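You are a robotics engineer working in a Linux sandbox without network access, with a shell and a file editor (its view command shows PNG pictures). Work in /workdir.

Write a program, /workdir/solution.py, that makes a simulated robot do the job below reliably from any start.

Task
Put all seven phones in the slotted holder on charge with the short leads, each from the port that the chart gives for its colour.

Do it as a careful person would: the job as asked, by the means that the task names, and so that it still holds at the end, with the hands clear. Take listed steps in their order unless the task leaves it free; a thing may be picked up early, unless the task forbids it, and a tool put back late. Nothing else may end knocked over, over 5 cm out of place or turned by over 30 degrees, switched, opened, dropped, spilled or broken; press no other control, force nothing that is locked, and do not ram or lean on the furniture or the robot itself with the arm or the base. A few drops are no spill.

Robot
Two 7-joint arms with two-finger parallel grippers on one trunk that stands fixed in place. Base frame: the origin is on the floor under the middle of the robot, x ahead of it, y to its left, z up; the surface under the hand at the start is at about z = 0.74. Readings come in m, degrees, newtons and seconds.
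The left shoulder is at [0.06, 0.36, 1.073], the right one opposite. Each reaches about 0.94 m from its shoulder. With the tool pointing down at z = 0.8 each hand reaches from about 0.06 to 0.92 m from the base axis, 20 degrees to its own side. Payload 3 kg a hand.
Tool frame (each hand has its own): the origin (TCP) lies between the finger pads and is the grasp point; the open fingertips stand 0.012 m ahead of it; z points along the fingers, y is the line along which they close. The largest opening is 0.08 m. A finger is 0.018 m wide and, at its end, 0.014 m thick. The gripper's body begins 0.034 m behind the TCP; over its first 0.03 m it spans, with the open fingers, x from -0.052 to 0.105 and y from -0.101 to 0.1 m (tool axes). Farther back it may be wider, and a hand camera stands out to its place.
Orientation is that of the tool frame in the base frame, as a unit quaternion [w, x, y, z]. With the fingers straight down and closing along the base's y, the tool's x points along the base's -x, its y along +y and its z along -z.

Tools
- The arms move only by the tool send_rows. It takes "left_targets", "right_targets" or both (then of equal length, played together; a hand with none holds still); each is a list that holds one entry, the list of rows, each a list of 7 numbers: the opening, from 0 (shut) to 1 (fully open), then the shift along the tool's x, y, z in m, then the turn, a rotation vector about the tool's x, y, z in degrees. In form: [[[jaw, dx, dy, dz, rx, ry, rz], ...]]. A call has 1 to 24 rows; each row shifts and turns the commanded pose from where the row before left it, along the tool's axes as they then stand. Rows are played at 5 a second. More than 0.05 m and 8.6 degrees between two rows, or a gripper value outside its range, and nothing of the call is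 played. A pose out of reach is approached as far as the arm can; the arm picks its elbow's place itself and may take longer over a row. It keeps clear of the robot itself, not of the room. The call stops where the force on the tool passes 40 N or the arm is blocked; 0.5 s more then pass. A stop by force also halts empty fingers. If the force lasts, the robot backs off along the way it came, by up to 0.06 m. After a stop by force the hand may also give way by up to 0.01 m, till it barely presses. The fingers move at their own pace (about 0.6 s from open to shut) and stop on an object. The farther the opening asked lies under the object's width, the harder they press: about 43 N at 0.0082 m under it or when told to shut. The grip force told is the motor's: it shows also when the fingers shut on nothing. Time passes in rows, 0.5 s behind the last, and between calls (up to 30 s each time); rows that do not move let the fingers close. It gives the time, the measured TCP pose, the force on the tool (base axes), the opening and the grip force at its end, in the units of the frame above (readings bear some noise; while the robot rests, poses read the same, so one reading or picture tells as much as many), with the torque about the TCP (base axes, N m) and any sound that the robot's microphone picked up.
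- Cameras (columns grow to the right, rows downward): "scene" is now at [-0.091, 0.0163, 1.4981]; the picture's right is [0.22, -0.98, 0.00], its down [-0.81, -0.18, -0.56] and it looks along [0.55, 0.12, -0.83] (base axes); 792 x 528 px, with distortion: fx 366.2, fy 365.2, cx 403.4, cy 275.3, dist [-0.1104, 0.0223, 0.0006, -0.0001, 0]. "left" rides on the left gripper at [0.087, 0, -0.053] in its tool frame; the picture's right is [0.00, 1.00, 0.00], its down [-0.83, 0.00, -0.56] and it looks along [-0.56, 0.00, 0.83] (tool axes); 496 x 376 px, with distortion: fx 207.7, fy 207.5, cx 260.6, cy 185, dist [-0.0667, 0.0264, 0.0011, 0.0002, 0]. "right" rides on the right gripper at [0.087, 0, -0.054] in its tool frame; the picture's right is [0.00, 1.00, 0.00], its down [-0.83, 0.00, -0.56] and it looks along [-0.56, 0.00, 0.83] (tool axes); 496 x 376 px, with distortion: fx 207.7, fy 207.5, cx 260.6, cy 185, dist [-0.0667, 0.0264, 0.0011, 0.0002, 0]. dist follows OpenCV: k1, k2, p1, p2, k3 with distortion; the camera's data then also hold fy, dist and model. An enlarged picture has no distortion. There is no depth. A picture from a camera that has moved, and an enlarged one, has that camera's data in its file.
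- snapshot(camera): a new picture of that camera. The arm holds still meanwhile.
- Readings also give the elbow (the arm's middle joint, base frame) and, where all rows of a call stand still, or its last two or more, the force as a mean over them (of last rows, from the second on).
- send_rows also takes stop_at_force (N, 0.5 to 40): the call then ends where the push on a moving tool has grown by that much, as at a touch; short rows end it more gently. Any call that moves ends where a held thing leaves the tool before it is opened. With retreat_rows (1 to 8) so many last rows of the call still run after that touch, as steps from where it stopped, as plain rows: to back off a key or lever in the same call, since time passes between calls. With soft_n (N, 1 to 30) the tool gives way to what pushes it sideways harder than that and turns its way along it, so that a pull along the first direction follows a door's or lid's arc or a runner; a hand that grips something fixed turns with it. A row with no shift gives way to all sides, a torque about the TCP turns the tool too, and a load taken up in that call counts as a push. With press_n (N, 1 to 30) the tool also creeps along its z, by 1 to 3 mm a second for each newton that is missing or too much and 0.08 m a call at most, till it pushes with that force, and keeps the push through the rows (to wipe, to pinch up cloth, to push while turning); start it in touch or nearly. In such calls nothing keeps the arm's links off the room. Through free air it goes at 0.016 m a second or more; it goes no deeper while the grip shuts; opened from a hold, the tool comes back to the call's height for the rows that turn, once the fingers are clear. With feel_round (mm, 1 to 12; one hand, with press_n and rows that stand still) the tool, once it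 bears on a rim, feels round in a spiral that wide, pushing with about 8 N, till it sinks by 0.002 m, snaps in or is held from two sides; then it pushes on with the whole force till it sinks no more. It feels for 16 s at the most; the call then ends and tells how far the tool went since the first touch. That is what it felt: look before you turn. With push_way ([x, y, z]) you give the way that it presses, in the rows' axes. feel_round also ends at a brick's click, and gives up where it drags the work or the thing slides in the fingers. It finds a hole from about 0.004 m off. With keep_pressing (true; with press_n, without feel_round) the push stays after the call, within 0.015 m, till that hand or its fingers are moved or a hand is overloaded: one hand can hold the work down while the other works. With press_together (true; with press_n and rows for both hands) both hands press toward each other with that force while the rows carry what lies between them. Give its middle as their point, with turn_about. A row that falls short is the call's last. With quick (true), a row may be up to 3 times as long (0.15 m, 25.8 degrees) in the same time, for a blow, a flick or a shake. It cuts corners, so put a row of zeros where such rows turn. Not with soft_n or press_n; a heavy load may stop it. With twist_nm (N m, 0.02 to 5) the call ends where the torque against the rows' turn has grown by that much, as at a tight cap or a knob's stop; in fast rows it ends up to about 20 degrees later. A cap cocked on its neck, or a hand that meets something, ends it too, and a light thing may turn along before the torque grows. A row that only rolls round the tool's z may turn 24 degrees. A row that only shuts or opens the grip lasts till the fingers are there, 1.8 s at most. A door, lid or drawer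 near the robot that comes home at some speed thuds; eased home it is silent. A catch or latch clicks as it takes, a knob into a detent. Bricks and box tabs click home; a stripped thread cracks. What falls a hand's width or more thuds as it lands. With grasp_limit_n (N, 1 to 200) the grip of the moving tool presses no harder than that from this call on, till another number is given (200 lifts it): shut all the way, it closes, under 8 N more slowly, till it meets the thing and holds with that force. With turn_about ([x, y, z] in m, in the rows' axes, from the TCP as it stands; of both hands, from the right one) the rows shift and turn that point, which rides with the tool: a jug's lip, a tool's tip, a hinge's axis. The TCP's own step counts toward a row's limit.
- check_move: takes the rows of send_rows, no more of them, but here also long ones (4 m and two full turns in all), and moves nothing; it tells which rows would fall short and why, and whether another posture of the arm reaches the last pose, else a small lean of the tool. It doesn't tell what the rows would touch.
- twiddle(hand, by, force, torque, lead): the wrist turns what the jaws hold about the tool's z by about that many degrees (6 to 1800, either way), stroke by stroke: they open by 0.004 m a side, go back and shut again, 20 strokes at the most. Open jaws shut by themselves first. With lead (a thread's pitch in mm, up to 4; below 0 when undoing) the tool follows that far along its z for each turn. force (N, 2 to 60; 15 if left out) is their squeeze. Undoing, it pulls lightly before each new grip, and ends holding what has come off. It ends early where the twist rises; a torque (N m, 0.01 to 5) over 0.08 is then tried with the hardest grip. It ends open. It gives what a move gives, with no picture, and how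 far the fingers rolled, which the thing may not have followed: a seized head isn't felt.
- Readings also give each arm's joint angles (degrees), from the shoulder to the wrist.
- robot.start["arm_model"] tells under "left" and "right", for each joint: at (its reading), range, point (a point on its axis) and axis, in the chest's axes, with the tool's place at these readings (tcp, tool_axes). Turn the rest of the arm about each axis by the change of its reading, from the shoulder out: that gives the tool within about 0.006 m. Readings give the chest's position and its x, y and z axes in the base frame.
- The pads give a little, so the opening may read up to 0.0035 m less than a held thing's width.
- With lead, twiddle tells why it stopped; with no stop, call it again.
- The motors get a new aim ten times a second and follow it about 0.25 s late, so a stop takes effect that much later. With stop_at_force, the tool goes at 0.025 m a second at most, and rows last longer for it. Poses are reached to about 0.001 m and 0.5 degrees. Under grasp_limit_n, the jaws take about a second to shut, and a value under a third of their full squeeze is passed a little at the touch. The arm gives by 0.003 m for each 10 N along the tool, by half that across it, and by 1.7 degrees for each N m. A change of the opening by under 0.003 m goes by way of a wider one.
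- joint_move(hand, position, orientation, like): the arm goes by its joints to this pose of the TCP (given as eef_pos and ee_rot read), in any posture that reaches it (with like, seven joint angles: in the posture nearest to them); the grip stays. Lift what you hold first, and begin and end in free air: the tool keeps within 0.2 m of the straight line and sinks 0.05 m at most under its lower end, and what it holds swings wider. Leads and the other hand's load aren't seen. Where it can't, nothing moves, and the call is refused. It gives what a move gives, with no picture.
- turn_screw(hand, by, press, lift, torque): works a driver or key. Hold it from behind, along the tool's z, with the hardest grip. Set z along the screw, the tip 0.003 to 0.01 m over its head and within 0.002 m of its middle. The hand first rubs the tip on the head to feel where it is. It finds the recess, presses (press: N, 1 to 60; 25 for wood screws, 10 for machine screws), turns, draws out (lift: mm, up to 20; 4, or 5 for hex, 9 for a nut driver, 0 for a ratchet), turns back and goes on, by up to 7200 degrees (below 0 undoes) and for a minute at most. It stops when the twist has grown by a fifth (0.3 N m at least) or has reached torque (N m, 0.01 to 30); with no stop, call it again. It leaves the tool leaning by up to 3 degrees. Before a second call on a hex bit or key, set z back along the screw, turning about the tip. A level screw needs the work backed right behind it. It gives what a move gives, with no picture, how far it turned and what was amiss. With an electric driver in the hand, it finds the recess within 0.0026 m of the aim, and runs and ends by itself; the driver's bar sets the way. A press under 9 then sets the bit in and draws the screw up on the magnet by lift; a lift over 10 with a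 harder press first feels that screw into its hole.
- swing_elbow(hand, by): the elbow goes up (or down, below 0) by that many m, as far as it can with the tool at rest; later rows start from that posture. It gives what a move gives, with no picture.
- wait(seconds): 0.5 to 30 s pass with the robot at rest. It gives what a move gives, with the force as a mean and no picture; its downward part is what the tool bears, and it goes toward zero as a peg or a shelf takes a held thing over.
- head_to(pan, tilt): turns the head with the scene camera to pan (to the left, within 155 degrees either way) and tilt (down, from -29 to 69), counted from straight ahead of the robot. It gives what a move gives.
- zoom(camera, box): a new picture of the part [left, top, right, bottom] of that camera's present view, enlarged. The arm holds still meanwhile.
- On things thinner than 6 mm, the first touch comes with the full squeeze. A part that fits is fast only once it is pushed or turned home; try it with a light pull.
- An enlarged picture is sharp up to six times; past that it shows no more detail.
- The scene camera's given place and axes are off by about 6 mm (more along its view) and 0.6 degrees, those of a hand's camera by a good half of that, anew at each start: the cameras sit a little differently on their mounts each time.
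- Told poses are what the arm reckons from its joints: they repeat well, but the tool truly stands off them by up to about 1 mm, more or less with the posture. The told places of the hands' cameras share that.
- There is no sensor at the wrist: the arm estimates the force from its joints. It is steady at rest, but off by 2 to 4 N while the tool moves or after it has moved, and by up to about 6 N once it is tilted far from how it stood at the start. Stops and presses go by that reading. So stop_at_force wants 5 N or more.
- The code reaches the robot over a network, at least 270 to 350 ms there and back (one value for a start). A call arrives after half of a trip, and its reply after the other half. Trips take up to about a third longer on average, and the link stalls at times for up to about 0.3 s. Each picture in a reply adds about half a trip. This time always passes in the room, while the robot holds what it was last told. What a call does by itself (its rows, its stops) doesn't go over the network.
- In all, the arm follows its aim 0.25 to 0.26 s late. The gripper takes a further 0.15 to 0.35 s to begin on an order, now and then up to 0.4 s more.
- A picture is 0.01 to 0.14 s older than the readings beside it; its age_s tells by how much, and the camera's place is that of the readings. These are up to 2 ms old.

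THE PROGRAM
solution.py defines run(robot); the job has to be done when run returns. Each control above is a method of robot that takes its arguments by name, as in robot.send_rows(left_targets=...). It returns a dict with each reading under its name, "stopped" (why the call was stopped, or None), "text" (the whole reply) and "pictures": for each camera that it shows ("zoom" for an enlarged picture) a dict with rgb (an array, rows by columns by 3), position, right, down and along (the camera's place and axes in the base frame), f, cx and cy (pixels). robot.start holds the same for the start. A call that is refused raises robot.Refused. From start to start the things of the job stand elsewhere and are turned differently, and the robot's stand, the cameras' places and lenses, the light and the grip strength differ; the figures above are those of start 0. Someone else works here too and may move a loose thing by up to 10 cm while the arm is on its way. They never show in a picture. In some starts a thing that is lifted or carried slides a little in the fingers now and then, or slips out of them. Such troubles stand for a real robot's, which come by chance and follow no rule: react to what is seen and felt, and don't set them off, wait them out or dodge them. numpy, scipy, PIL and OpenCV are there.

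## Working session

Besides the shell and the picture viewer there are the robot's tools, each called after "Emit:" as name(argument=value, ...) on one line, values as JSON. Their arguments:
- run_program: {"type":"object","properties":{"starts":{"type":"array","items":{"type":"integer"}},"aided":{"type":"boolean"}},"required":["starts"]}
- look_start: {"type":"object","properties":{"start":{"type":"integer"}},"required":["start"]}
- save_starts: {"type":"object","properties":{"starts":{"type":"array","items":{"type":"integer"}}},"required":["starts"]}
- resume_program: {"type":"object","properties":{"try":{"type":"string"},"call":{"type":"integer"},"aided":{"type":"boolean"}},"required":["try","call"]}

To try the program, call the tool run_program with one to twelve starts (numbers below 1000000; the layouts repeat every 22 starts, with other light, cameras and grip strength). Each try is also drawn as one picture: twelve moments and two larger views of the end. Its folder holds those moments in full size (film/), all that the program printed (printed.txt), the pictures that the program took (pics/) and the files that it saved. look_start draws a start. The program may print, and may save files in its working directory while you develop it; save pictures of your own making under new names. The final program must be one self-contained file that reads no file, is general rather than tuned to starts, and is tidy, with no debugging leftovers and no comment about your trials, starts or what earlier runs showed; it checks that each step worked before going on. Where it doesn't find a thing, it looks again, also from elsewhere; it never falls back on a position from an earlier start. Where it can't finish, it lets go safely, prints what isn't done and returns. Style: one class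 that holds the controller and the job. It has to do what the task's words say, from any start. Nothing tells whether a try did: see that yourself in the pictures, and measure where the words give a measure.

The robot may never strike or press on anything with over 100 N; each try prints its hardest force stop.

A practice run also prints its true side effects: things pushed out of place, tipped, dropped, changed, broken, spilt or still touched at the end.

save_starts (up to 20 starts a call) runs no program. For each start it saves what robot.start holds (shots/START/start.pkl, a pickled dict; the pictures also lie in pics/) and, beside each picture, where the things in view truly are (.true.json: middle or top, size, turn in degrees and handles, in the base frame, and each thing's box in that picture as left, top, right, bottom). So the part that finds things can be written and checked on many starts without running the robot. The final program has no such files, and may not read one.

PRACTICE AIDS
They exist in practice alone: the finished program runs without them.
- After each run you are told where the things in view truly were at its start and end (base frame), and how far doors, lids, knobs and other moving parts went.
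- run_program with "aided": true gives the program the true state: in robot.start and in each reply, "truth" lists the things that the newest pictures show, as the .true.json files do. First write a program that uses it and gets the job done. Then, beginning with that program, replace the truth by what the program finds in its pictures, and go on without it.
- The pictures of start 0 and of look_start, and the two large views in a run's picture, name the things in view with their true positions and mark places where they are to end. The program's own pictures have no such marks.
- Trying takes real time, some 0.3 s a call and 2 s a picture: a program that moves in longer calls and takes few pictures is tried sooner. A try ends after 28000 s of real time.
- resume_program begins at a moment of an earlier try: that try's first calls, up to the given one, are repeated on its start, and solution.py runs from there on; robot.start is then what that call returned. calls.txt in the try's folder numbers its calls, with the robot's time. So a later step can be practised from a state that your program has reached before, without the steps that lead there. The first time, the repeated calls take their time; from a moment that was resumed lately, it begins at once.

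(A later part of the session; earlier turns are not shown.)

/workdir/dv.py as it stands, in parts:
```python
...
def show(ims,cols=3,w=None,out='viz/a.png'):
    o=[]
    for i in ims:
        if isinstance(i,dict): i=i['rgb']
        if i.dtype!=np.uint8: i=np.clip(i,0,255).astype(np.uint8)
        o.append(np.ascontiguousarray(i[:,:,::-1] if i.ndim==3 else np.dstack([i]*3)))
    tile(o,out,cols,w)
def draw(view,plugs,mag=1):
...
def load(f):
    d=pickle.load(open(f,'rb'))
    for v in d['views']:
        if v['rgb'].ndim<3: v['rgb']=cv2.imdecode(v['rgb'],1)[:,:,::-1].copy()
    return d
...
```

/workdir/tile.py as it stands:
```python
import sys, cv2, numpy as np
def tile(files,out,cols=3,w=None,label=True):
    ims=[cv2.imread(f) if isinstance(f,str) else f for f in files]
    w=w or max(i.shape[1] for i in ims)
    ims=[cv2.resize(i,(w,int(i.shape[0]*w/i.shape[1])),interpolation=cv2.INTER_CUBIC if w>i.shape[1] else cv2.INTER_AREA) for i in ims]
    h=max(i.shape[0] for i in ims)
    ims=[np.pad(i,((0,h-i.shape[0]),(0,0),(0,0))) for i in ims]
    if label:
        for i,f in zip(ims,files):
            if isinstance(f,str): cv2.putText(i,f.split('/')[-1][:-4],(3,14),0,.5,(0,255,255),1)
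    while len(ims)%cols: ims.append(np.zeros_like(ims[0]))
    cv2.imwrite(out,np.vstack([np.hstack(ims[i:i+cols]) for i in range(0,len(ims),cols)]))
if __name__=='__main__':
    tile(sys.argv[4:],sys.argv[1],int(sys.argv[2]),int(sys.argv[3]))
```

```bash
cd /workdir; for s in 0 2 3 5 10 13; do echo == $s; cut -c1-210 runs/012_start$s/log.txt; done
```

```text
== 0
   49 #27 [0.568  0.0655 0.8023] yaw -0.80 [array([ 0.4829,  0.5291, -5.0544]), array([ 2.9647, -1.86  ,  0.4636]), array([0.4536, 0.789 , 1.2098])]
   49 #27 PORT 7
   49 #30 pick left wide [-223 153 4.1] head 94 pitch 1 roll 1 strain 0.80 clear 0.088
   64 #35   fit 0.98 top 0.99 [-224 152 3.6] head 93 pitch 1 roll 0 crowd 0.00
   69 #38   gripped 0.0146 [-0.0634  0.0729 -0.1574] None
   70 #39   pass width lean 20 [0.     0.0105 0.0025]
   82 #44   taken 0.0146 0.0072 [1.3, 0.7, -0.2]
   95 #51 TROUBLE a move ended early: out of reach
  106 #61 pick left wide [-176 220 3.7] head 86 pitch -1 roll -1 strain 0.60 clear 0.071
  119 #66   fit 0.91 top 0.98 [-178 219 3.8] head 87 pitch 2 roll -0 crowd 0.00
  124 #69   gripped 0.0146 [-0.0211  0.5843 -0.0638] None
  126 #70   pass width lean 20 [0.     0.0102 0.0031]
  138 #75   taken 0.0146 0.007 [0.5, -1.1, -0.8]
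  153 #82 TROUBLE a move ended early: out of reach
  163 #92 pick left wide [-176 -230 8.8] head -93 pitch 2 roll -36 strain 2.00 clear 0.086
  163 #92 TROUBLE the left arm does not reach
  163 #98 pick left wide [-136 216 4.0] head 88 pitch -2 roll -2 strain 0.42 clear 0.056
  185 #103   fit 0.93 top 0.98 [-138 215 3.1] head 90 pitch 1 roll -3 crowd 0.00
  190 #106   gripped 0.0146 [-0.0275  0.0649  0.0821] None
  199 #109   pass width lean 20 [0.     0.0113 0.0025]
  210 #114   taken 0.0146 0.007 [0.5, 1.0, 0.8]
  223 #121 TROUBLE a move ended early: out of reach
  233 #131 pick left wide [-162 158 3.8] head 87 pitch -1 roll -1 strain 0.45 clear 0.028
  247 #136   fit 0.96 top 0.99 [-163 157 3.7] head 88 pitch 1 roll -1 crowd 0.00
  252 #139   gripped 0.0146 [ 0.1854 -0.1238  0.0361] None
  260 #142   pass width lean 20 [0.     0.0105 0.0024]
  271 #147   taken 0.0146 0.007 [1.2, -0.4, -3.1]
  286 #155   seen 0.77 [1.4699 0.2061 0.    ] touch [-0.0091 -0.6589  8.8385] False
  295 #156   felt [-1.0091 -0.9589  0.8385] False  it sank and bears again, or is held from two sides; the commanded pose is now t
  301 #161   seen 0.82 [1.2677 0.258  0.    ] touch [ 0.2931 -0.8108  1.7385] False
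  308 #162   felt [-1.2069 -2.0108  0.5385] False  it sank and bears again, or is held from two sides; the commanded pose is now t
  313 #167   seen 0.82 [1.3987 0.4386 0.    ] touch [-0.2379 -0.7914  6.6385] False
  319 #168   felt [-0.0379 -0.6914  1.6385] False  it sank and bears again, or is held from two sides; the commanded pose is now t
  320 #170 TROUBLE the wide plug did not go in
== 2
   48 #27 [ 0.5669 -0.0842  0.8025] yaw -0.64 [array([ -1.1814,   0.0747, -22.3291]), array([ 3.2562,  0.5146, -1.2442]), array([-1.1666, -2.9486,  3.7907])]
   48 #27 PORT 7
   48 #30 pick left wide [-211 211 4.1] head 94 pitch 1 roll 0 strain 0.46 clear 0.096
   64 #35   fit 0.89 top 0.99 [-211 210 3.5] head 92 pitch 2 roll -1 crowd 0.00
   69 #38   gripped 0.015 [-0.327  -0.3172  0.3436] None
   71 #39   pass width lean 20 [0.     0.0108 0.0022]
   82 #44   taken 0.0146 0.0068 [1.4, 1.3, 4.4]
   99 #52   seen 0.82 [1.4387 0.9281 0.    ] touch [ 0.6409 -0.5173  7.8842] False
  102 #53   felt [ 0.9409 -0.6173  0.3842] True  it sank and bears again, or is held from two sides; the commanded pose is now t
  111 #60   slims [('3.13', '0.60', '[-69 -304 6.8] head -178 pitch 0 roll -60'), ('3.31', '0.63', '[-21 -304 6.2] head -1 pitch 1 roll 70'), ('3.43', '0.83', '[-44 -194 2.9] head -86 pitch -1 roll 1')]
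  111 #60 TROUBLE the lead's free end was not found
  111 #66   slims [('3.13', '0.60', '[-69 -304 6.8] head -178 pitch 0 roll -60'), ('3.30', '0.63', '[-21 -304 6.2] head -1 pitch 1 roll 70'), ('3.43', '0.83', '[-44 -194 2.9] head -86 pitch -1 roll 0')]
  111 #66 TROUBLE the lead's free end was not found
  111 #72   slims [('3.15', '0.59', '[-69 -304 6.8] head -178 pitch 0 roll -60'), ('3.32', '0.62', '[-21 -304 6.3] head -1 pitch 1 roll 70'), ('3.44', '0.83', '[-44 -194 2.9] head -86 pitch -1 roll 1')]
  111 #72 TROUBLE the lead's free end was not found
  111 #78   slims [('3.14', '0.60', '[-69 -304 6.8] head -178 pitch 0 roll -60'), ('3.32', '0.62', '[-21 -304 6.3] head -1 pitch 1 roll 70'), ('3.42', '0.84', '[-44 -194 2.9] head -86 pitch -1 roll 1')]
  111 #78 TROUBLE the lead's free end was not found
  111 #84   slims [('3.13', '0.60', '[-69 -304 6.8] head -178 pitch 0 roll -60'), ('3.32', '0.63', '[-21 -304 6.3] head -1 pitch 1 roll 70'), ('3.43', '0.84', '[-44 -194 2.9] head -86 pitch -1 roll 1')]
  111 #84 TROUBLE the lead's free end was not found
== 3
   46 #27 [ 0.6176 -0.0351  0.8019] yaw -0.03 [array([-2.9725, -0.8298, -3.3458]), array([-0.9084,  0.8948, -4.7565]), array([0.9069, 2.4662, 5.2497])]
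   46 #27 PORT 7
   46 #30 pick left wide [-234 178 4.5] head 92 pitch 1 roll 3 strain 0.40 clear 0.102
   61 #35   fit 0.92 top 0.98 [-232 178 4.0] head 91 pitch 1 roll -1 crowd 0.00
   67 #38   gripped 0.0149 [-0.2681 -0.165   0.5126] None
   68 #39   pass width lean 20 [0.     0.0107 0.0023]
   79 #44   taken 0.0149 0.0072 [-2.6, 0.9, 0.2]
   93 #52   seen 0.84 [0.4971 0.2606 0.    ] touch [-0.161  -0.4623  8.2684] False
   96 #53   felt [-1.361  -0.5623  0.3684] True  it sank and bears again, or is held from two sides; the commanded pose is now t
  104 #60   slims [('0.10', '0.98', '[-237 -216 3.7] head 179 pitch -0 roll -3'), ('3.26', '0.54', '[-68 -304 6.7] head -178 pitch 0 roll -60'), ('3.36', '0.60', '[-21 -305 5.4] head -2 pitch 1 roll 71')]
  104 #60 pick right slim [-237 -216 3.7] head 179 pitch -0 roll -3 strain 0.82 clear 0.171
  119 #65   fit 0.55 top 0.96 [-237 -216 5.7] head -179 pitch 2 roll -11 crowd 0.00
  124 #68   gripped 0.0108 [-0.3159 -0.2267 -0.2001] None
  125 #69   pass width lean 12 [0.     0.0088 0.0028]
  137 #74   taken 0.0108 0.0061 [-0.8, 5.0, 0.1]
  153 #82   seen 0.86 [0.2157 0.035  0.    ] touch [-0.2967 -0.3284  2.1846] False
  155 #83   felt [-0.3967 -0.8284 -0.2154] True it sank and bears again, or is held from two sides; the commanded pose is now th
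  159 #86 PORT 6
  163 #90 pick left wide [-198 216 4.0] head 89 pitch -2 roll -0 strain 0.43 clear 0.086
  176 #95   fit 0.94 top 0.98 [-196 216 5.3] head 90 pitch 4 roll -0 crowd 0.00
  180 #98   gripped 0.0149 [-0.2522 -0.0562  0.3076] None
  182 #99   pass width lean 20 [0.     0.0097 0.0024]
  193 #104   taken 0.0149 0.0073 [-2.5, -1.0, -0.8]
  207 #112   seen 0.84 [1.0366 0.1816 0.    ] touch [ 0.1807 -0.5833  3.4684] False
  211 #113   felt [-0.2193 -0.3833 -0.1316] True  it sank and bears again, or is held from two sides; the commanded pose is now t
  218 #120   slims [('0.35', '0.86', '[-210 -180 3.6] head 176 pitch -0 roll -3'), ('3.25', '0.56', '[-68 -304 6.7] head -178 pitch 0 roll -60'), ('3.29', '0.90', '[-40 -161 3.6] head -85 pitch -0 roll 0')]
  218 #120 pick right slim [-210 -180 3.6] head 176 pitch -0 roll -3 strain 0.70 clear 0.136
  231 #125   fit 0.63 top 0.88 [-210 -180 6.3] head 176 pitch 1 roll -7 crowd 0.00
  236 #128   gripped 0.0108 [-0.057  -0.0977  0.3607] None
  237 #129   pass width lean 20 [0.     0.0098 0.0025]
  252 #134   taken 0.0108 0.006 [-1.8, 4.5, 1.2]
  267 #142   seen 0.84 [0.4869 0.5498 0.    ] touch [ 0.2177 -0.3334  1.4208] True
  271 #145 PORT 5
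  275 #149 pick left wide [-168 148 6.1] head 85 pitch -1 roll -47 strain 0.33 clear 0.034
  287 #154   fit 0.94 top 0.97 [-165 148 3.7] head 87 pitch 1 roll -1 crowd 0.03
  292 #157   gripped 0.0151 [-0.301  -0.3904  0.3235] None
  294 #158   pass width lean 20 [0.     0.0108 0.0021]
  305 #163   taken 0.0149 0.007 [-3.7, 2.6, 0.3]
  319 #171   seen 0.83 [0.822  0.3846 0.    ] touch [-0.0236 -0.5863  5.3684] False
  325 #172   felt [-0.4236 -0.8863  0.2684] True  it sank and bears again, or is held from two sides; the commanded pose is now t
  332 #179   slims [('0.43', '0.93', '[-137 -189 6.6] head -71 pitch 1 roll 39'), ('2.21', '0.92', '[-191 -240 3.4] head -155 pitch 0 roll 0'), ('3.23', '0.57', '[-68 -304 6.7] head -178 pitch 0 roll -61')]
  332 #179 pick right slim [-137 -189 6.6] head -71 pitch 1 roll 39 strain 0.25 clear 0.013
  344 #184   fit 0.89 top 0.97 [-135 -191 5.8] head -70 pitch -0 roll 27 crowd 0.00
  350 #187   gripped 0.0122 [ 0.2693 -0.4416  0.1095] None
  351 #188   pass width lean 12 [0.     0.0088 0.0029]
  362 #193   taken 0.0108 0.006 [-1.4, 4.7, 1.4]
  377 #201   seen 0.84 [ 0.8439 -0.1039  0.    ] touch [ 0.0688 -0.1989  4.4131] False
  381 #202   felt [-1.0312  0.3011 -1.7869] True it sank and bears again, or is held from two sides; the commanded pose is now th
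  385 #205 PORT 4
  389 #209 pick left wide [-73 227 3.9] head 95 pitch 0 roll 2 strain 0.28 clear 0.050
  404 #214   fit 0.95 top 0.98 [-72 227 4.1] head 95 pitch 2 roll -0 crowd 0.00
  410 #217   gripped 0.0149 [0.2883 0.1224 0.3667] None
  418 #220   pass width lean 20 [0.     0.0103 0.0026]
  429 #225   taken 0.0149 0.007 [-1.8, 1.5, -0.4]
  444 #233   seen 0.82 [0.6719 0.4154 0.    ] touch [-0.2923 -0.5171  9.2684] False
  447 #234   felt [-1.1923 -0.7171  0.9684] True  it sank and bears again, or is held from two sides; the commanded pose is now t
  455 #241   slims [('3.28', '0.87', '[-59 -226 3.4] head -87 pitch -1 roll 1'), ('3.34', '0.60', '[-21 -305 5.4] head -2 pitch 1 roll 70'), ('3.37', '0.50', '[-117 28 6.4] head 96 pitch 0 roll 50')]
  455 #241 TROUBLE the lead's free end was not found
  455 #247   slims [('3.28', '0.87', '[-59 -226 3.4] head -87 pitch -1 roll 1'), ('3.33', '0.60', '[-21 -305 5.4] head -2 pitch 1 roll 71'), ('3.37', '0.50', '[-117 28 6.4] head 96 pitch 0 roll 50')]
  455 #247 TROUBLE the lead's free end was not found
  455 #253   slims [('3.28', '0.87', '[-59 -226 3.4] head -87 pitch -1 roll 1'), ('3.33', '0.61', '[-21 -305 5.4] head -2 pitch 1 roll 71'), ('3.48', '0.79', '[-103 -232 2.9] head -87 pitch -1 roll 1')]
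  455 #253 TROUBLE the lead's free end was not found
  455 #259   slims [('3.28', '0.87', '[-59 -226 3.4] head -87 pitch -1 roll 1'), ('3.33', '0.61', '[-21 -305 5.4] head -2 pitch 1 roll 71'), ('3.37', '0.50', '[-117 28 6.4] head 96 pitch 0 roll 50')]
  455 #259 TROUBLE the lead's free end was not found
  455 #265   slims [('3.28', '0.87', '[-59 -226 3.4] head -87 pitch -1 roll 1'), ('3.33', '0.60', '[-21 -305 5.4] head -2 pitch 1 roll 71'), ('3.48', '0.79', '[-103 -232 2.9] head -87 pitch -1 roll 1')]
  455 #265 TROUBLE the lead's free end was not found
== 5
   47 #27 [0.6677 0.0033 0.802 ] yaw 0.96 [array([-8.8997, -0.3098, -1.0748]), array([-2.9407,  2.7645, -5.3062]), array([-0.1473,  0.6813, -6.7405])]
   47 #27 PORT 7
   47 #30 pick left wide [-234 113 5.9] head 88 pitch -3 roll -43 strain 0.27 clear 0.099
   59 #33 TROUBLE the wide plug is not where it was seen
   66 #42 pick left wide [-186 216 3.5] head 88 pitch -2 roll -1 strain 0.23 clear 0.077
   75 #44 TROUBLE the wide plug is not where it was seen
   82 #53 pick left wide [-140 228 4.1] head 89 pitch -2 roll -1 strain 0.20 clear 0.069
   91 #55 TROUBLE the wide plug is not where it was seen
   97 #63 pick left wide [-232 113 3.6] head 89 pitch -2 roll 1 strain 0.25 clear 0.098
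  106 #65 TROUBLE the wide plug is not where it was seen
  112 #73 pick left wide [-114 169 4.9] head 92 pitch 2 roll -7 strain 0.21 clear 0.012
  121 #75 TROUBLE the wide plug is not where it was seen
== 10
   47 #27 [ 0.718  -0.0339  0.8024] yaw -0.78 [array([-1.0095, -1.2042,  4.1706]), array([1.8788, 1.1394, 1.62  ]), array([1.3904, 0.9574, 3.5154])]
   47 #27 PORT 7
   47 #30 pick left wide [-233 175 4.6] head 93 pitch 1 roll 1 strain 0.18 clear 0.101
   62 #35   fit 0.98 top 0.99 [-233 173 3.3] head 91 pitch 2 roll -0 crowd 0.00
   68 #38   gripped 0.0149 [ 0.5447 -0.1713  0.3299] None
   69 #39   pass width lean 20 [0.     0.0112 0.0023]
   80 #44   taken 0.0149 0.0073 [-0.6, 1.1, -0.9]
   94 #52   seen 0.85 [ 2.3209 -0.0295  0.    ] touch [-0.2155 -0.9593  6.1731] False
   98 #53   felt [-0.8155 -0.7593 -1.8269] True  it sank and bears again, or is held from two sides; the commanded pose is now t
  105 #60   slims [('0.25', '0.90', '[-241 -222 3.7] head 180 pitch 0 roll -0'), ('1.34', '0.50', '[-47 -238 5.5] head -179 pitch -0 roll -51'), ('3.15', '0.50', '[-164 28 6.4] head 96 pitch 0 roll 49')]
  105 #60 pick right slim [-241 -222 3.7] head 180 pitch 0 roll -0 strain 0.48 clear 0.176
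  118 #65   fit 0.96 top 0.98 [-238 -224 3.8] head 179 pitch 1 roll -0 crowd 0.00
  124 #68   gripped 0.0109 [-0.0206 -0.1067  0.6049] None
  125 #69   pass width lean 28 [0.     0.011  0.0025]
  137 #74   taken 0.0109 0.0059 [-1.8, 1.4, 1.8]
  152 #82   seen 0.80 [1.2922 1.4128 0.    ] touch [-0.2296 -0.5623  1.5765] False
  155 #83   felt [-0.3296 -1.4623 -0.8235] True it sank and bears again, or is held from two sides; the commanded pose is now th
  158 #86 PORT 6
  162 #90 pick left wide [-198 226 4.6] head 93 pitch 1 roll 0 strain 0.19 clear 0.097
  176 #95   fit 0.85 top 0.99 [-199 224 3.4] head 91 pitch 2 roll -1 crowd 0.00
  181 #98   gripped 0.0149 [-0.2996 -0.0884  0.1011] None
  182 #99   pass width lean 20 [0.     0.0107 0.0024]
  193 #104   taken 0.0149 0.0073 [1.1, -1.0, -1.4]
  207 #112   seen 0.85 [1.8394 0.139  0.    ] touch [-0.0481 -1.3244  6.5731] False
  210 #113   felt [-0.7481 -1.2244 -1.7269] True  it sank and bears again, or is held from two sides; the commanded pose is now t
  217 #120   slims [('0.15', '0.97', '[-195 -174 7.5] head 175 pitch -0 roll -35'), ('3.21', '0.50', '[-164 28 6.4] head 95 pitch 0 roll 49'), ('3.34', '0.61', '[-19 -303 6.2] head -1 pitch 0 roll 72')]
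  217 #120 pick right slim [-195 -174 7.5] head 175 pitch -0 roll -35 strain 0.43 clear 0.120
  230 #125   fit 0.97 top 0.98 [-192 -175 6.4] head 174 pitch 0 roll -34 crowd 0.00
  235 #128   gripped 0.0125 [-0.2337 -0.249  -0.1002] None
  236 #129 TROUBLE the slim plug is not in the fingers
  245 #139   slims [('0.09', '0.99', '[-196 -95 6.5] head 156 pitch -0 roll -45'), ('3.21', '0.50', '[-164 28 6.4] head 95 pitch 0 roll 49'), ('3.31', '0.62', '[-20 -303 6.1] head -1 pitch 0 roll 71')]
  245 #139 pick right slim [-196 -95 6.5] head 156 pitch -0 roll -45 strain 0.61 clear 0.107
  258 #144   fit 0.95 top 0.99 [-195 -97 7.1] head 156 pitch 0 roll -43 crowd 0.00
  264 #147   gripped 0.0059 [-0.2567  0.6134  1.2786] None
  265 #148   pass thick lean 42 [0.     0.0085 0.0029]
  270 #149 TROUBLE the left arm does not reach
  280 #159   slims [('0.25', '0.87', '[-238 -74 6.3] head -179 pitch -0 roll -33'), ('3.21', '0.50', '[-164 28 6.4] head 96 pitch 0 roll 49'), ('3.31', '0.63', '[-20 -303 6.1] head -1 pitch 0 roll 71')]
  280 #159 pick right slim [-238 -74 6.3] head -179 pitch -0 roll -33 strain 0.50 clear 0.164
  293 #164   fit 0.85 top 0.95 [-237 -75 5.7] head -179 pitch 1 roll -27 crowd 0.00
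  299 #167   gripped 0.0109 [0.1949 0.301  0.0093] None
  300 #168   pass width lean 42 [0.     0.0084 0.0023]
  304 #169 TROUBLE the left arm does not reach
  315 #179   slims [('0.22', '0.97', '[-214 -97 4.1] head -129 pitch 2 roll -13'), ('3.21', '0.50', '[-164 28 6.5] head 95 pitch 0 roll 49'), ('3.32', '0.62', '[-19 -303 6.2] head -1 pitch 0 roll 71')]
  315 #179 pick right slim [-214 -97 4.1] head -129 pitch 2 roll -13 strain 0.28 clear 0.091
  328 #184   fit 0.94 top 0.96 [-215 -99 4.9] head -128 pitch -1 roll -25 crowd 0.00
  334 #187   gripped 0.0109 [0.2341 0.3688 0.0549] None
  335 #188   pass width lean 42 [0.     0.0097 0.002 ]
  338 #189 TROUBLE the left arm does not reach
  348 #199   slims [('0.27', '0.94', '[-218 -101 4.0] head -131 pitch 1 roll -1'), ('3.21', '0.50', '[-164 28 6.4] head 96 pitch 0 roll 49'), ('3.31', '0.62', '[-20 -303 6.1] head -1 pitch 0 roll 71')]
  348 #199 pick right slim [-218 -101 4.0] head -131 pitch 1 roll -1 strain 0.25 clear 0.098
  362 #204   fit 0.83 top 0.93 [-219 -102 5.6] head -131 pitch 1 roll 6 crowd 0.00
  366 #207   gripped 0.0109 [ 0.2617 -0.0552 -0.0687] None
  368 #208   pass width lean 42 [0.     0.0095 0.0023]
  371 #209 TROUBLE the left arm does not reach
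== 13
   48 #27 [0.7174 0.0649 0.8024] yaw -0.11 [array([-0.6282, -0.5428, -4.9963]), array([ 3.1552, -1.9964, -5.5896]), array([-0.3016, -0.0228,  0.0915])]
   48 #27 PORT 7
   48 #30 pick left wide [-199 205 3.5] head 89 pitch -1 roll 0 strain 0.21 clear 0.079
   63 #35   fit 0.98 top 0.98 [-199 204 3.8] head 90 pitch 2 roll -0 crowd 0.00
   69 #38   gripped 0.0147 [0.2791 0.3127 0.1233] None
   70 #39   pass width lean 20 [0.     0.0103 0.0028]
   81 #44   taken 0.0147 0.007 [-0.2, 0.2, 0.3]
   96 #52   seen 0.89 [0.7812 0.0976 0.    ] touch [0.8236 0.2857 5.3001] False
  100 #53   felt [ 0.4236 -0.1143  0.7001] True  it sank and bears again, or is held from two sides; the commanded pose is now t
  108 #60   slims [('3.02', '0.67', '[-62 -302 6.2] head -179 pitch 1 roll -71'), ('3.20', '0.69', '[-21 -302 5.0] head -1 pitch 1 roll 74'), ('3.28', '0.98', '[-164 -228 3.3] head -88 pitch -2 roll 0')]
  108 #60 TROUBLE the lead's free end was not found
  108 #66   slims [('3.02', '0.67', '[-62 -302 6.3] head -179 pitch 1 roll -71'), ('3.04', '0.59', '[-240 22 6.5] head 96 pitch 0 roll 53'), ('3.20', '0.69', '[-21 -302 4.9] head -1 pitch 0 roll 74')]
  108 #66 TROUBLE the lead's free end was not found
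  108 #72   slims [('3.04', '0.59', '[-240 22 6.5] head 95 pitch 0 roll 53'), ('3.06', '0.65', '[-62 -302 6.2] head -179 pitch 1 roll -72'), ('3.20', '0.69', '[-21 -302 5.0] head -1 pitch 0 roll 74')]
  108 #72 TROUBLE the lead's free end was not found
  108 #78   slims [('3.02', '0.67', '[-62 -302 6.3] head -179 pitch 1 roll -71'), ('3.19', '0.69', '[-21 -302 5.0] head -1 pitch 1 roll 74'), ('3.29', '0.98', '[-164 -228 3.3] head -88 pitch -2 roll 1')]
  108 #78 TROUBLE the lead's free end was not found
  108 #84   slims [('3.04', '0.66', '[-62 -302 6.3] head -179 pitch 1 roll -72'), ('3.04', '0.59', '[-240 22 6.5] head 96 pitch 0 roll 53'), ('3.20', '0.69', '[-21 -302 5.0] head -1 pitch 1 roll 74')]
  108 #84 TROUBLE the lead's free end was not found
```

```bash
cd /workdir && cat > sv.py <<'E'
import sys
from dv import *
ims=[]
for f in sys.argv[2:]:
    i=None
    if ':' in f: f,i=f.split(':'); i=int(i)
    f=glob.glob(f+'*')[0]
    d=load(f); P=d['rest'][0] if 'survey' in f else []
    if 'pick' in f or 'lost' in f: P=[(0,d['rest'][1],d['rest'][0])]
    for v in (d['views'] if i is None else [d['views'][i]]):
        im=draw(v,P)
        cv2.putText(im,f.split('/')[-2][4:]+' '+f.split('/')[-1][:-4],(4,14),0,.5,(255,255,0),1,cv2.LINE_AA)
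        ims.append(im)
c=int(sys.argv[1])
show(ims,c,1600//c if c>1 else None)
E
ls runs/012_start2 runs/012_start5 runs/012_start13 | grep pkl | tr '\n' ' '; python3 sv.py 2 runs/012_start2/k005:2 runs/012_start13/k005:2 runs/012_start5/k002 runs/012_start5/k001:1
```

```text
k001_survey.pkl k002_pick.pkl k003_hover.pkl k004_seated.pkl k005_survey.pkl k006_trouble.pkl k007_survey.pkl k008_trouble.pkl k009_survey.pkl k010_trouble.pkl k011_survey.pkl k012_trouble.pkl k013_survey.pkl k014_trouble.pkl k015_end.pkl k001_survey.pkl k002_pick.pkl k003_hover.pkl k004_seated.pkl k005_survey.pkl k006_trouble.pkl k007_survey.pkl k008_trouble.pkl k009_survey.pkl k010_trouble.pkl k011_survey.pkl k012_trouble.pkl k013_survey.pkl k014_trouble.pkl k015_end.pkl k001_survey.pkl k002_lost.pkl k003_trouble.pkl k004_survey.pkl k005_lost.pkl k006_trouble.pkl k007_survey.pkl k008_lost.pkl k009_trouble.pkl k010_survey.pkl k011_lost.pkl k012_trouble.pkl k013_survey.pkl k014_lost.pkl k015_trouble.pkl k016_end.pkl 
```

View /workdir/viz/a.png

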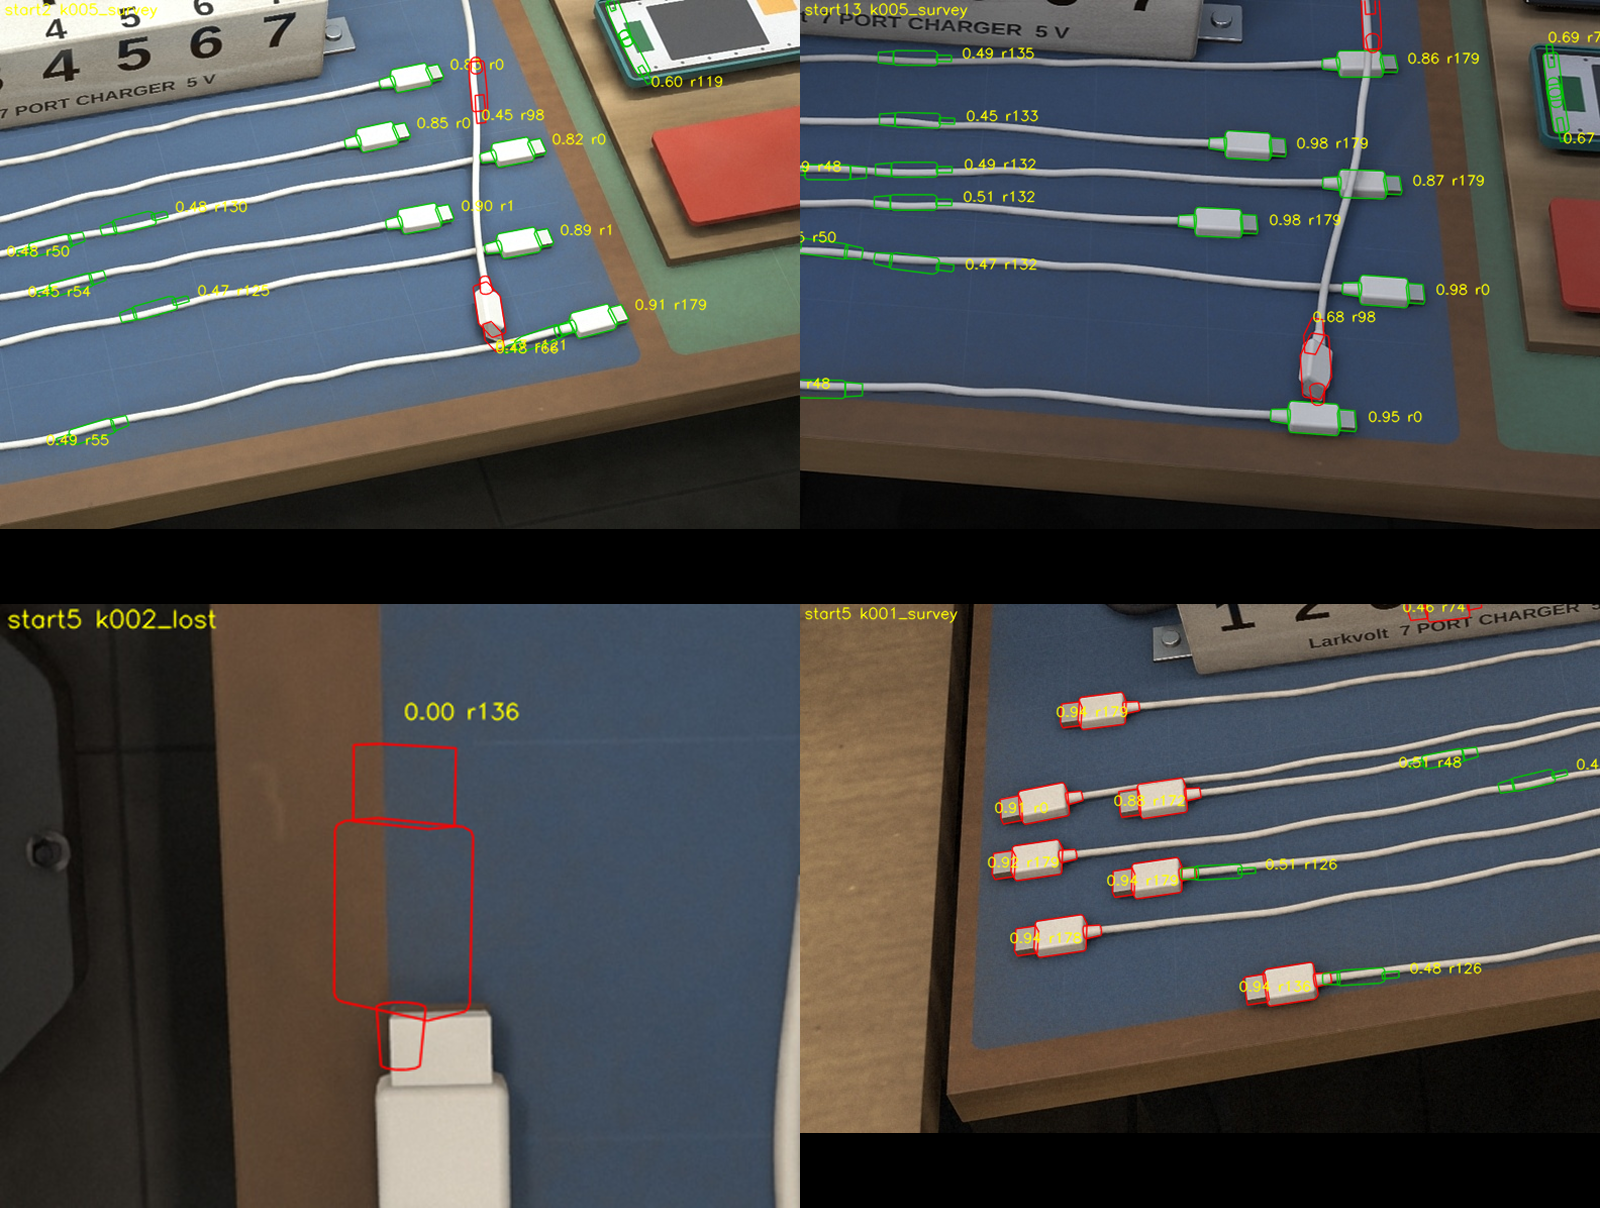

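```bash
cd /workdir && sed -n '/^31 /,/^58 /p' runs/012_start0/moves.txt | cut -c1-200; echo; sed -n '/^147 /,/^162 /p' runs/012_start0/moves.txt | cut -c1-200; ls runs/012_start0/*.pkl | tail -12 | tr '\n' ' '; python3 sv.py 4 runs/012_start0/k01[5-9]*.pkl runs/012_start0/k02[0-1]*.pkl
```

```text
31 59.5 joint l n0 p[0.348, 0.185, 0.829] q[22, 3, 13, 157, -30, 38, -25] F[2.0, -2.8, -0.2] w0.0040  
32 61.1 send_ l n1 p[0.348, 0.186, 0.829] q[22, 3, 13, 157, -30, 38, -25] F[1.9, -2.8, -0.4] w0.0498  
34 64.0 send_ l n5 p[0.346, 0.223, 0.79] q[-24, 13, 51, 169, 33, -3, -95] F[0.0, 0.8, -0.2] w0.0498  
36 66.3 send_ l n4 p[0.346, 0.223, 0.765] q[-12, 19, 38, 167, 31, -8, -95] F[1.0, -1.2, -0.5] w0.0226  
37 67.8 send_ l n3 p[0.346, 0.223, 0.755] q[-10, 22, 36, 166, 31, -10, -95] F[-0.1, -0.8, -0.3] w0.0226  
38 69.2 send_ l n1 p[0.346, 0.223, 0.755] q[-10, 22, 36, 166, 31, -10, -95] F[-0.2, -1.1, 0.1] w0.0146  
39 70.5 send_ l n2 p[0.347, 0.223, 0.805] q[-28, 7, 57, 170, 36, 3, -96] F[0.2, -1.3, 0.9] w0.0146  
40 73.0 send_ l n8 p[0.419, 0.097, 0.887] q[-25, 7, 49, 150, 91, 44, -149] F[-1.8, -0.6, 1.4] w0.0146  
41 77.4 joint r n0 p[0.371, 0.051, 0.997] q[64, -3, -6, 137, 136, 4, -68] F[0.3, -0.6, -1.7] w0.0049  
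42 78.9 send_ r n3 p[0.387, 0.07, 0.898] q[62, 12, -8, 133, 154, 15, -87] F[1.6, 0.1, -2.2] w0.0298  
43 80.6 send_ r n4 p[0.413, 0.071, 0.898] q[60, 14, -7, 130, 147, 15, -82] F[0.5, 0.5, -1.5] w0.0298  
44 82.0 send_ r n1 p[0.413, 0.071, 0.898] q[60, 14, -7, 130, 147, 15, -82] F[1.3, 0.7, -0.2] w0.0072  
45 83.5 send_ l n1 p[0.418, 0.096, 0.886] q[-25, 7, 49, 150, 91, 44, -149] F[-2.0, -2.9, 2.8] w0.0296  
46 84.8 send_ l n2 p[0.419, 0.152, 0.913] q[-30, -4, 44, 155, 84, 55, -145] F[-1.3, -0.4, 1.8] w0.0296  
47 86.5 send_ l n4 p[0.419, 0.272, 0.993] q[-40, -19, 31, 155, 65, 78, -140] F[0.7, -0.2, 2.9] w0.0296  
48 90.3 joint l n0 p[0.45, 0.55, 1.08] q[-6, -21, -18, 138, -7, 62, -20] F[0.3, -0.4, 0.9] w0.0296  
49 93.7 send_ r n9 p[0.561, -0.05, 0.846] q[43, 41, -6, 91, 164, -33, -128] F[1.4, 0.6, -1.4] w0.0072  
51 95.4 send_ r n1 p[0.561, -0.05, 0.846] q[43, 41, -6, 91, 163, -33, -128] F[0.7, 0.0, -1.1] w0.0072  FAR
55 98.0 send_ r n8 p[0.56, -0.05, 0.856] q[43, 40, -6, 92, 163, -33, -127] F[2.3, -0.1, -1.0] w0.0072  FAR
56 99.4 send_ r n1 p[0.56, -0.05, 0.856] q[43, 40, -6, 92, 163, -33, -127] F[2.9, -0.2, -0.7] w0.0173  
57 100.7 send_ r n4 p[0.55, -0.052, 0.878] q[43, 36, -5, 95, 162, -33, -127] F[1.0, -0.3, -1.7] w0.0173  FAR
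58 105.6 joint r n0 p[0.45, -0.35, 1.08] q[5, -28, -4, 146, -2, 62, 3] F[0.5, -1.0, -0.5] w0.0173  

147 271.4 send_ r n1 p[0.414, 0.07, 0.898] q[61, 14, -8, 130, 148, 15, -82] F[1.2, -0.4, -3.1] w0.0070  
148 272.8 send_ l n1 p[0.418, 0.096, 0.886] q[23, 5, 1, 151, 94, 50, -150] F[-1.5, -0.6, 1.9] w0.0296  
149 274.1 send_ l n2 p[0.419, 0.151, 0.912] q[18, -2, -4, 155, 84, 53, -146] F[0.7, -1.0, 1.3] w0.0296  
150 275.9 send_ l n4 p[0.419, 0.271, 0.992] q[6, -17, -14, 156, 57, 66, -135] F[0.7, -1.0, 1.3] w0.0296  
151 279.6 joint l n0 p[0.45, 0.55, 1.08] q[-7, -21, -18, 138, -7, 62, -20] F[-1.3, 0.8, 2.0] w0.0296  
152 282.9 send_ r n9 p[0.562, -0.049, 0.848] q[77, 33, -40, 128, 29, 12, 18] F[1.0, 0.2, -0.3] w0.0070  
154 284.6 send_ r n1 p[0.563, -0.048, 0.84] q[76, 34, -38, 128, 30, 12, 17] F[1.2, -0.3, 0.4] w0.0070  
155 286.3 send_ r n6 p[0.564, -0.049, 0.836] q[75, 34, -38, 128, 30, 11, 17] F[1.4, 1.0, -1.0] w0.0070 stopped in row 4 (right hand): the force on the tool changed by as much as was asked; the command
156 294.7 send_ r n3 p[0.563, -0.049, 0.828] q[72, 34, -34, 128, 31, 8, 16] F[0.3, -1.5, -1.3] w0.0070 stopped in row 3 (right hand): it sank and bears again, or is held from two sides; the commanded 
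158 296.8 send_ r n3 p[0.563, -0.048, 0.848] q[77, 32, -40, 128, 28, 13, 18] F[-0.3, -0.2, -0.2] w0.0070  
160 298.4 send_ r n1 p[0.564, -0.048, 0.84] q[75, 33, -38, 128, 29, 12, 18] F[0.5, 0.2, -1.7] w0.0070  
161 300.6 send_ r n6 p[0.564, -0.049, 0.829] q[73, 34, -36, 127, 30, 11, 17] F[1.1, 1.1, -0.8] w0.0070 stopped in row 6 (right hand): the force on the tool changed by as much as was asked; the command
162 307.8 send_ r n3 p[0.562, -0.05, 0.827] q[70, 33, -32, 129, 31, 6, 15] F[-1.7, 1.1, -0.4] w0.0070 stopped in row 3 (right hand): it sank and bears again, or is held from two sides; the commanded p
runs/012_start0/k013_hover.pkl runs/012_start0/k014_trouble.pkl runs/012_start0/k015_survey.pkl runs/012_start0/k016_pick.pkl runs/012_start0/k017_hover.pkl runs/012_start0/k018_seated.pkl runs/012_start0/k019_hover.pkl runs/012_start0/k020_seated.pkl runs/012_start0/k021_hover.pkl runs/012_start0/k022_seated.pkl runs/012_start0/k023_trouble.pkl runs/012_start0/k024_end.pkl 
```

View /workdir/viz/a.png

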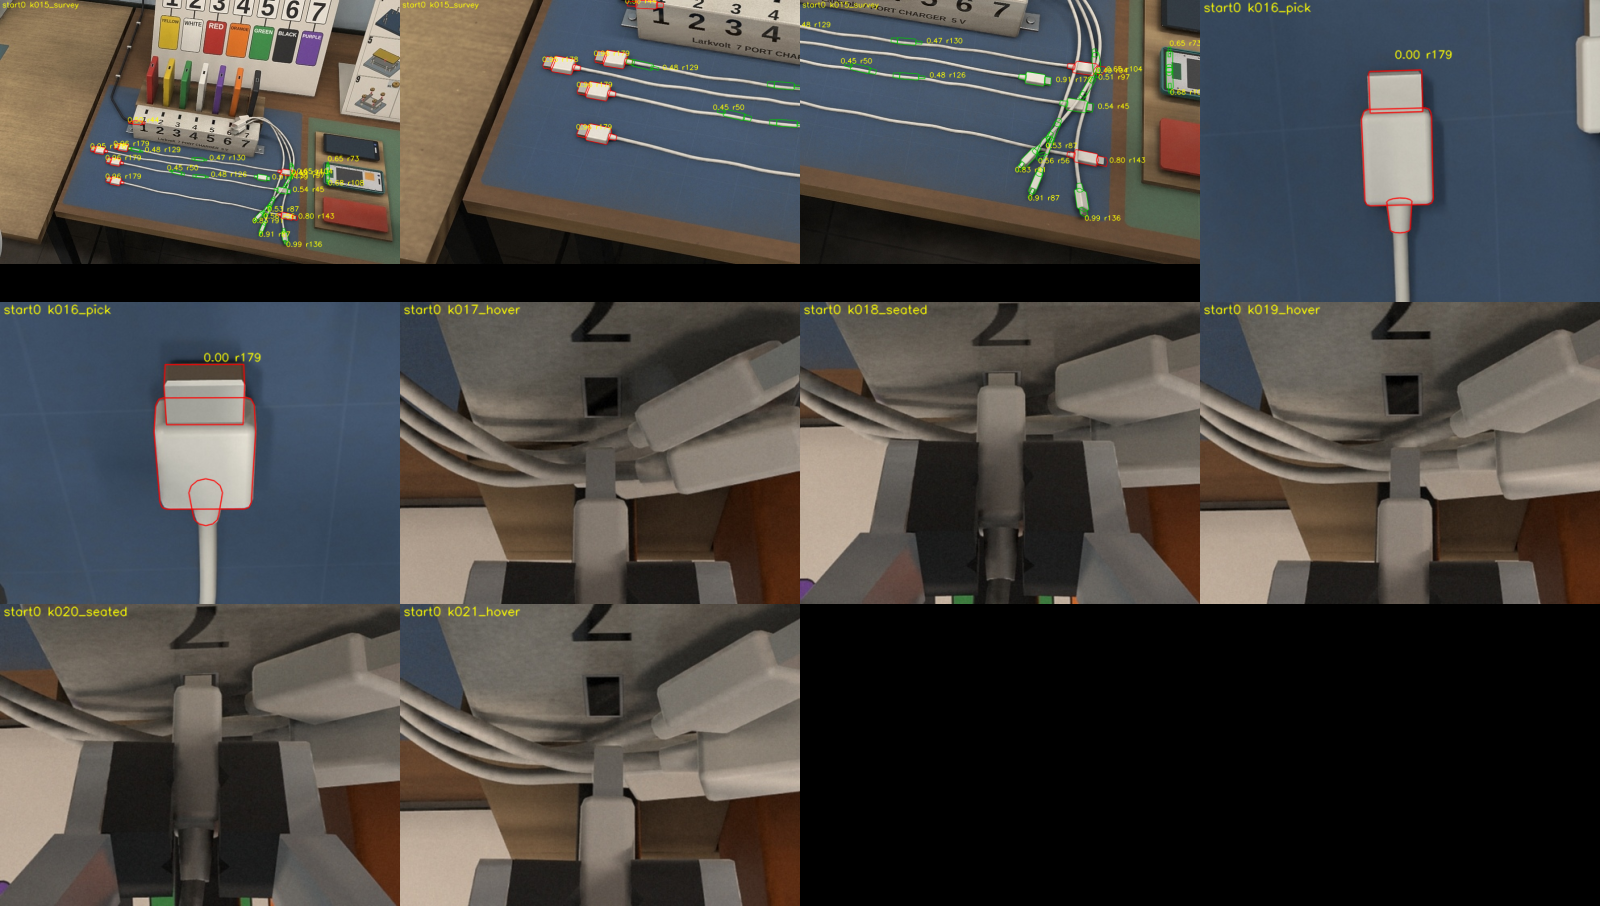

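```bash
cd /workdir && ls runs/012_start3/*survey* | tr '\n' ' '; python3 sv.py 3 runs/012_start3/k009:0 runs/012_start3/k013:0 runs/012_start3/k017:0 runs/012_start3/k021:0 runs/012_start3/k021:2 runs/012_start3/k025:0 runs/012_start3/k029:0 runs/012_start3/k029:2 runs/012_start3/k027
```

```text
runs/012_start3/k001_survey.pkl runs/012_start3/k005_survey.pkl runs/012_start3/k009_survey.pkl runs/012_start3/k013_survey.pkl runs/012_start3/k017_survey.pkl runs/012_start3/k021_survey.pkl runs/012_start3/k025_survey.pkl runs/012_start3/k029_survey.pkl runs/012_start3/k031_survey.pkl runs/012_start3/k033_survey.pkl runs/012_start3/k035_survey.pkl runs/012_start3/k037_survey.pkl 
```

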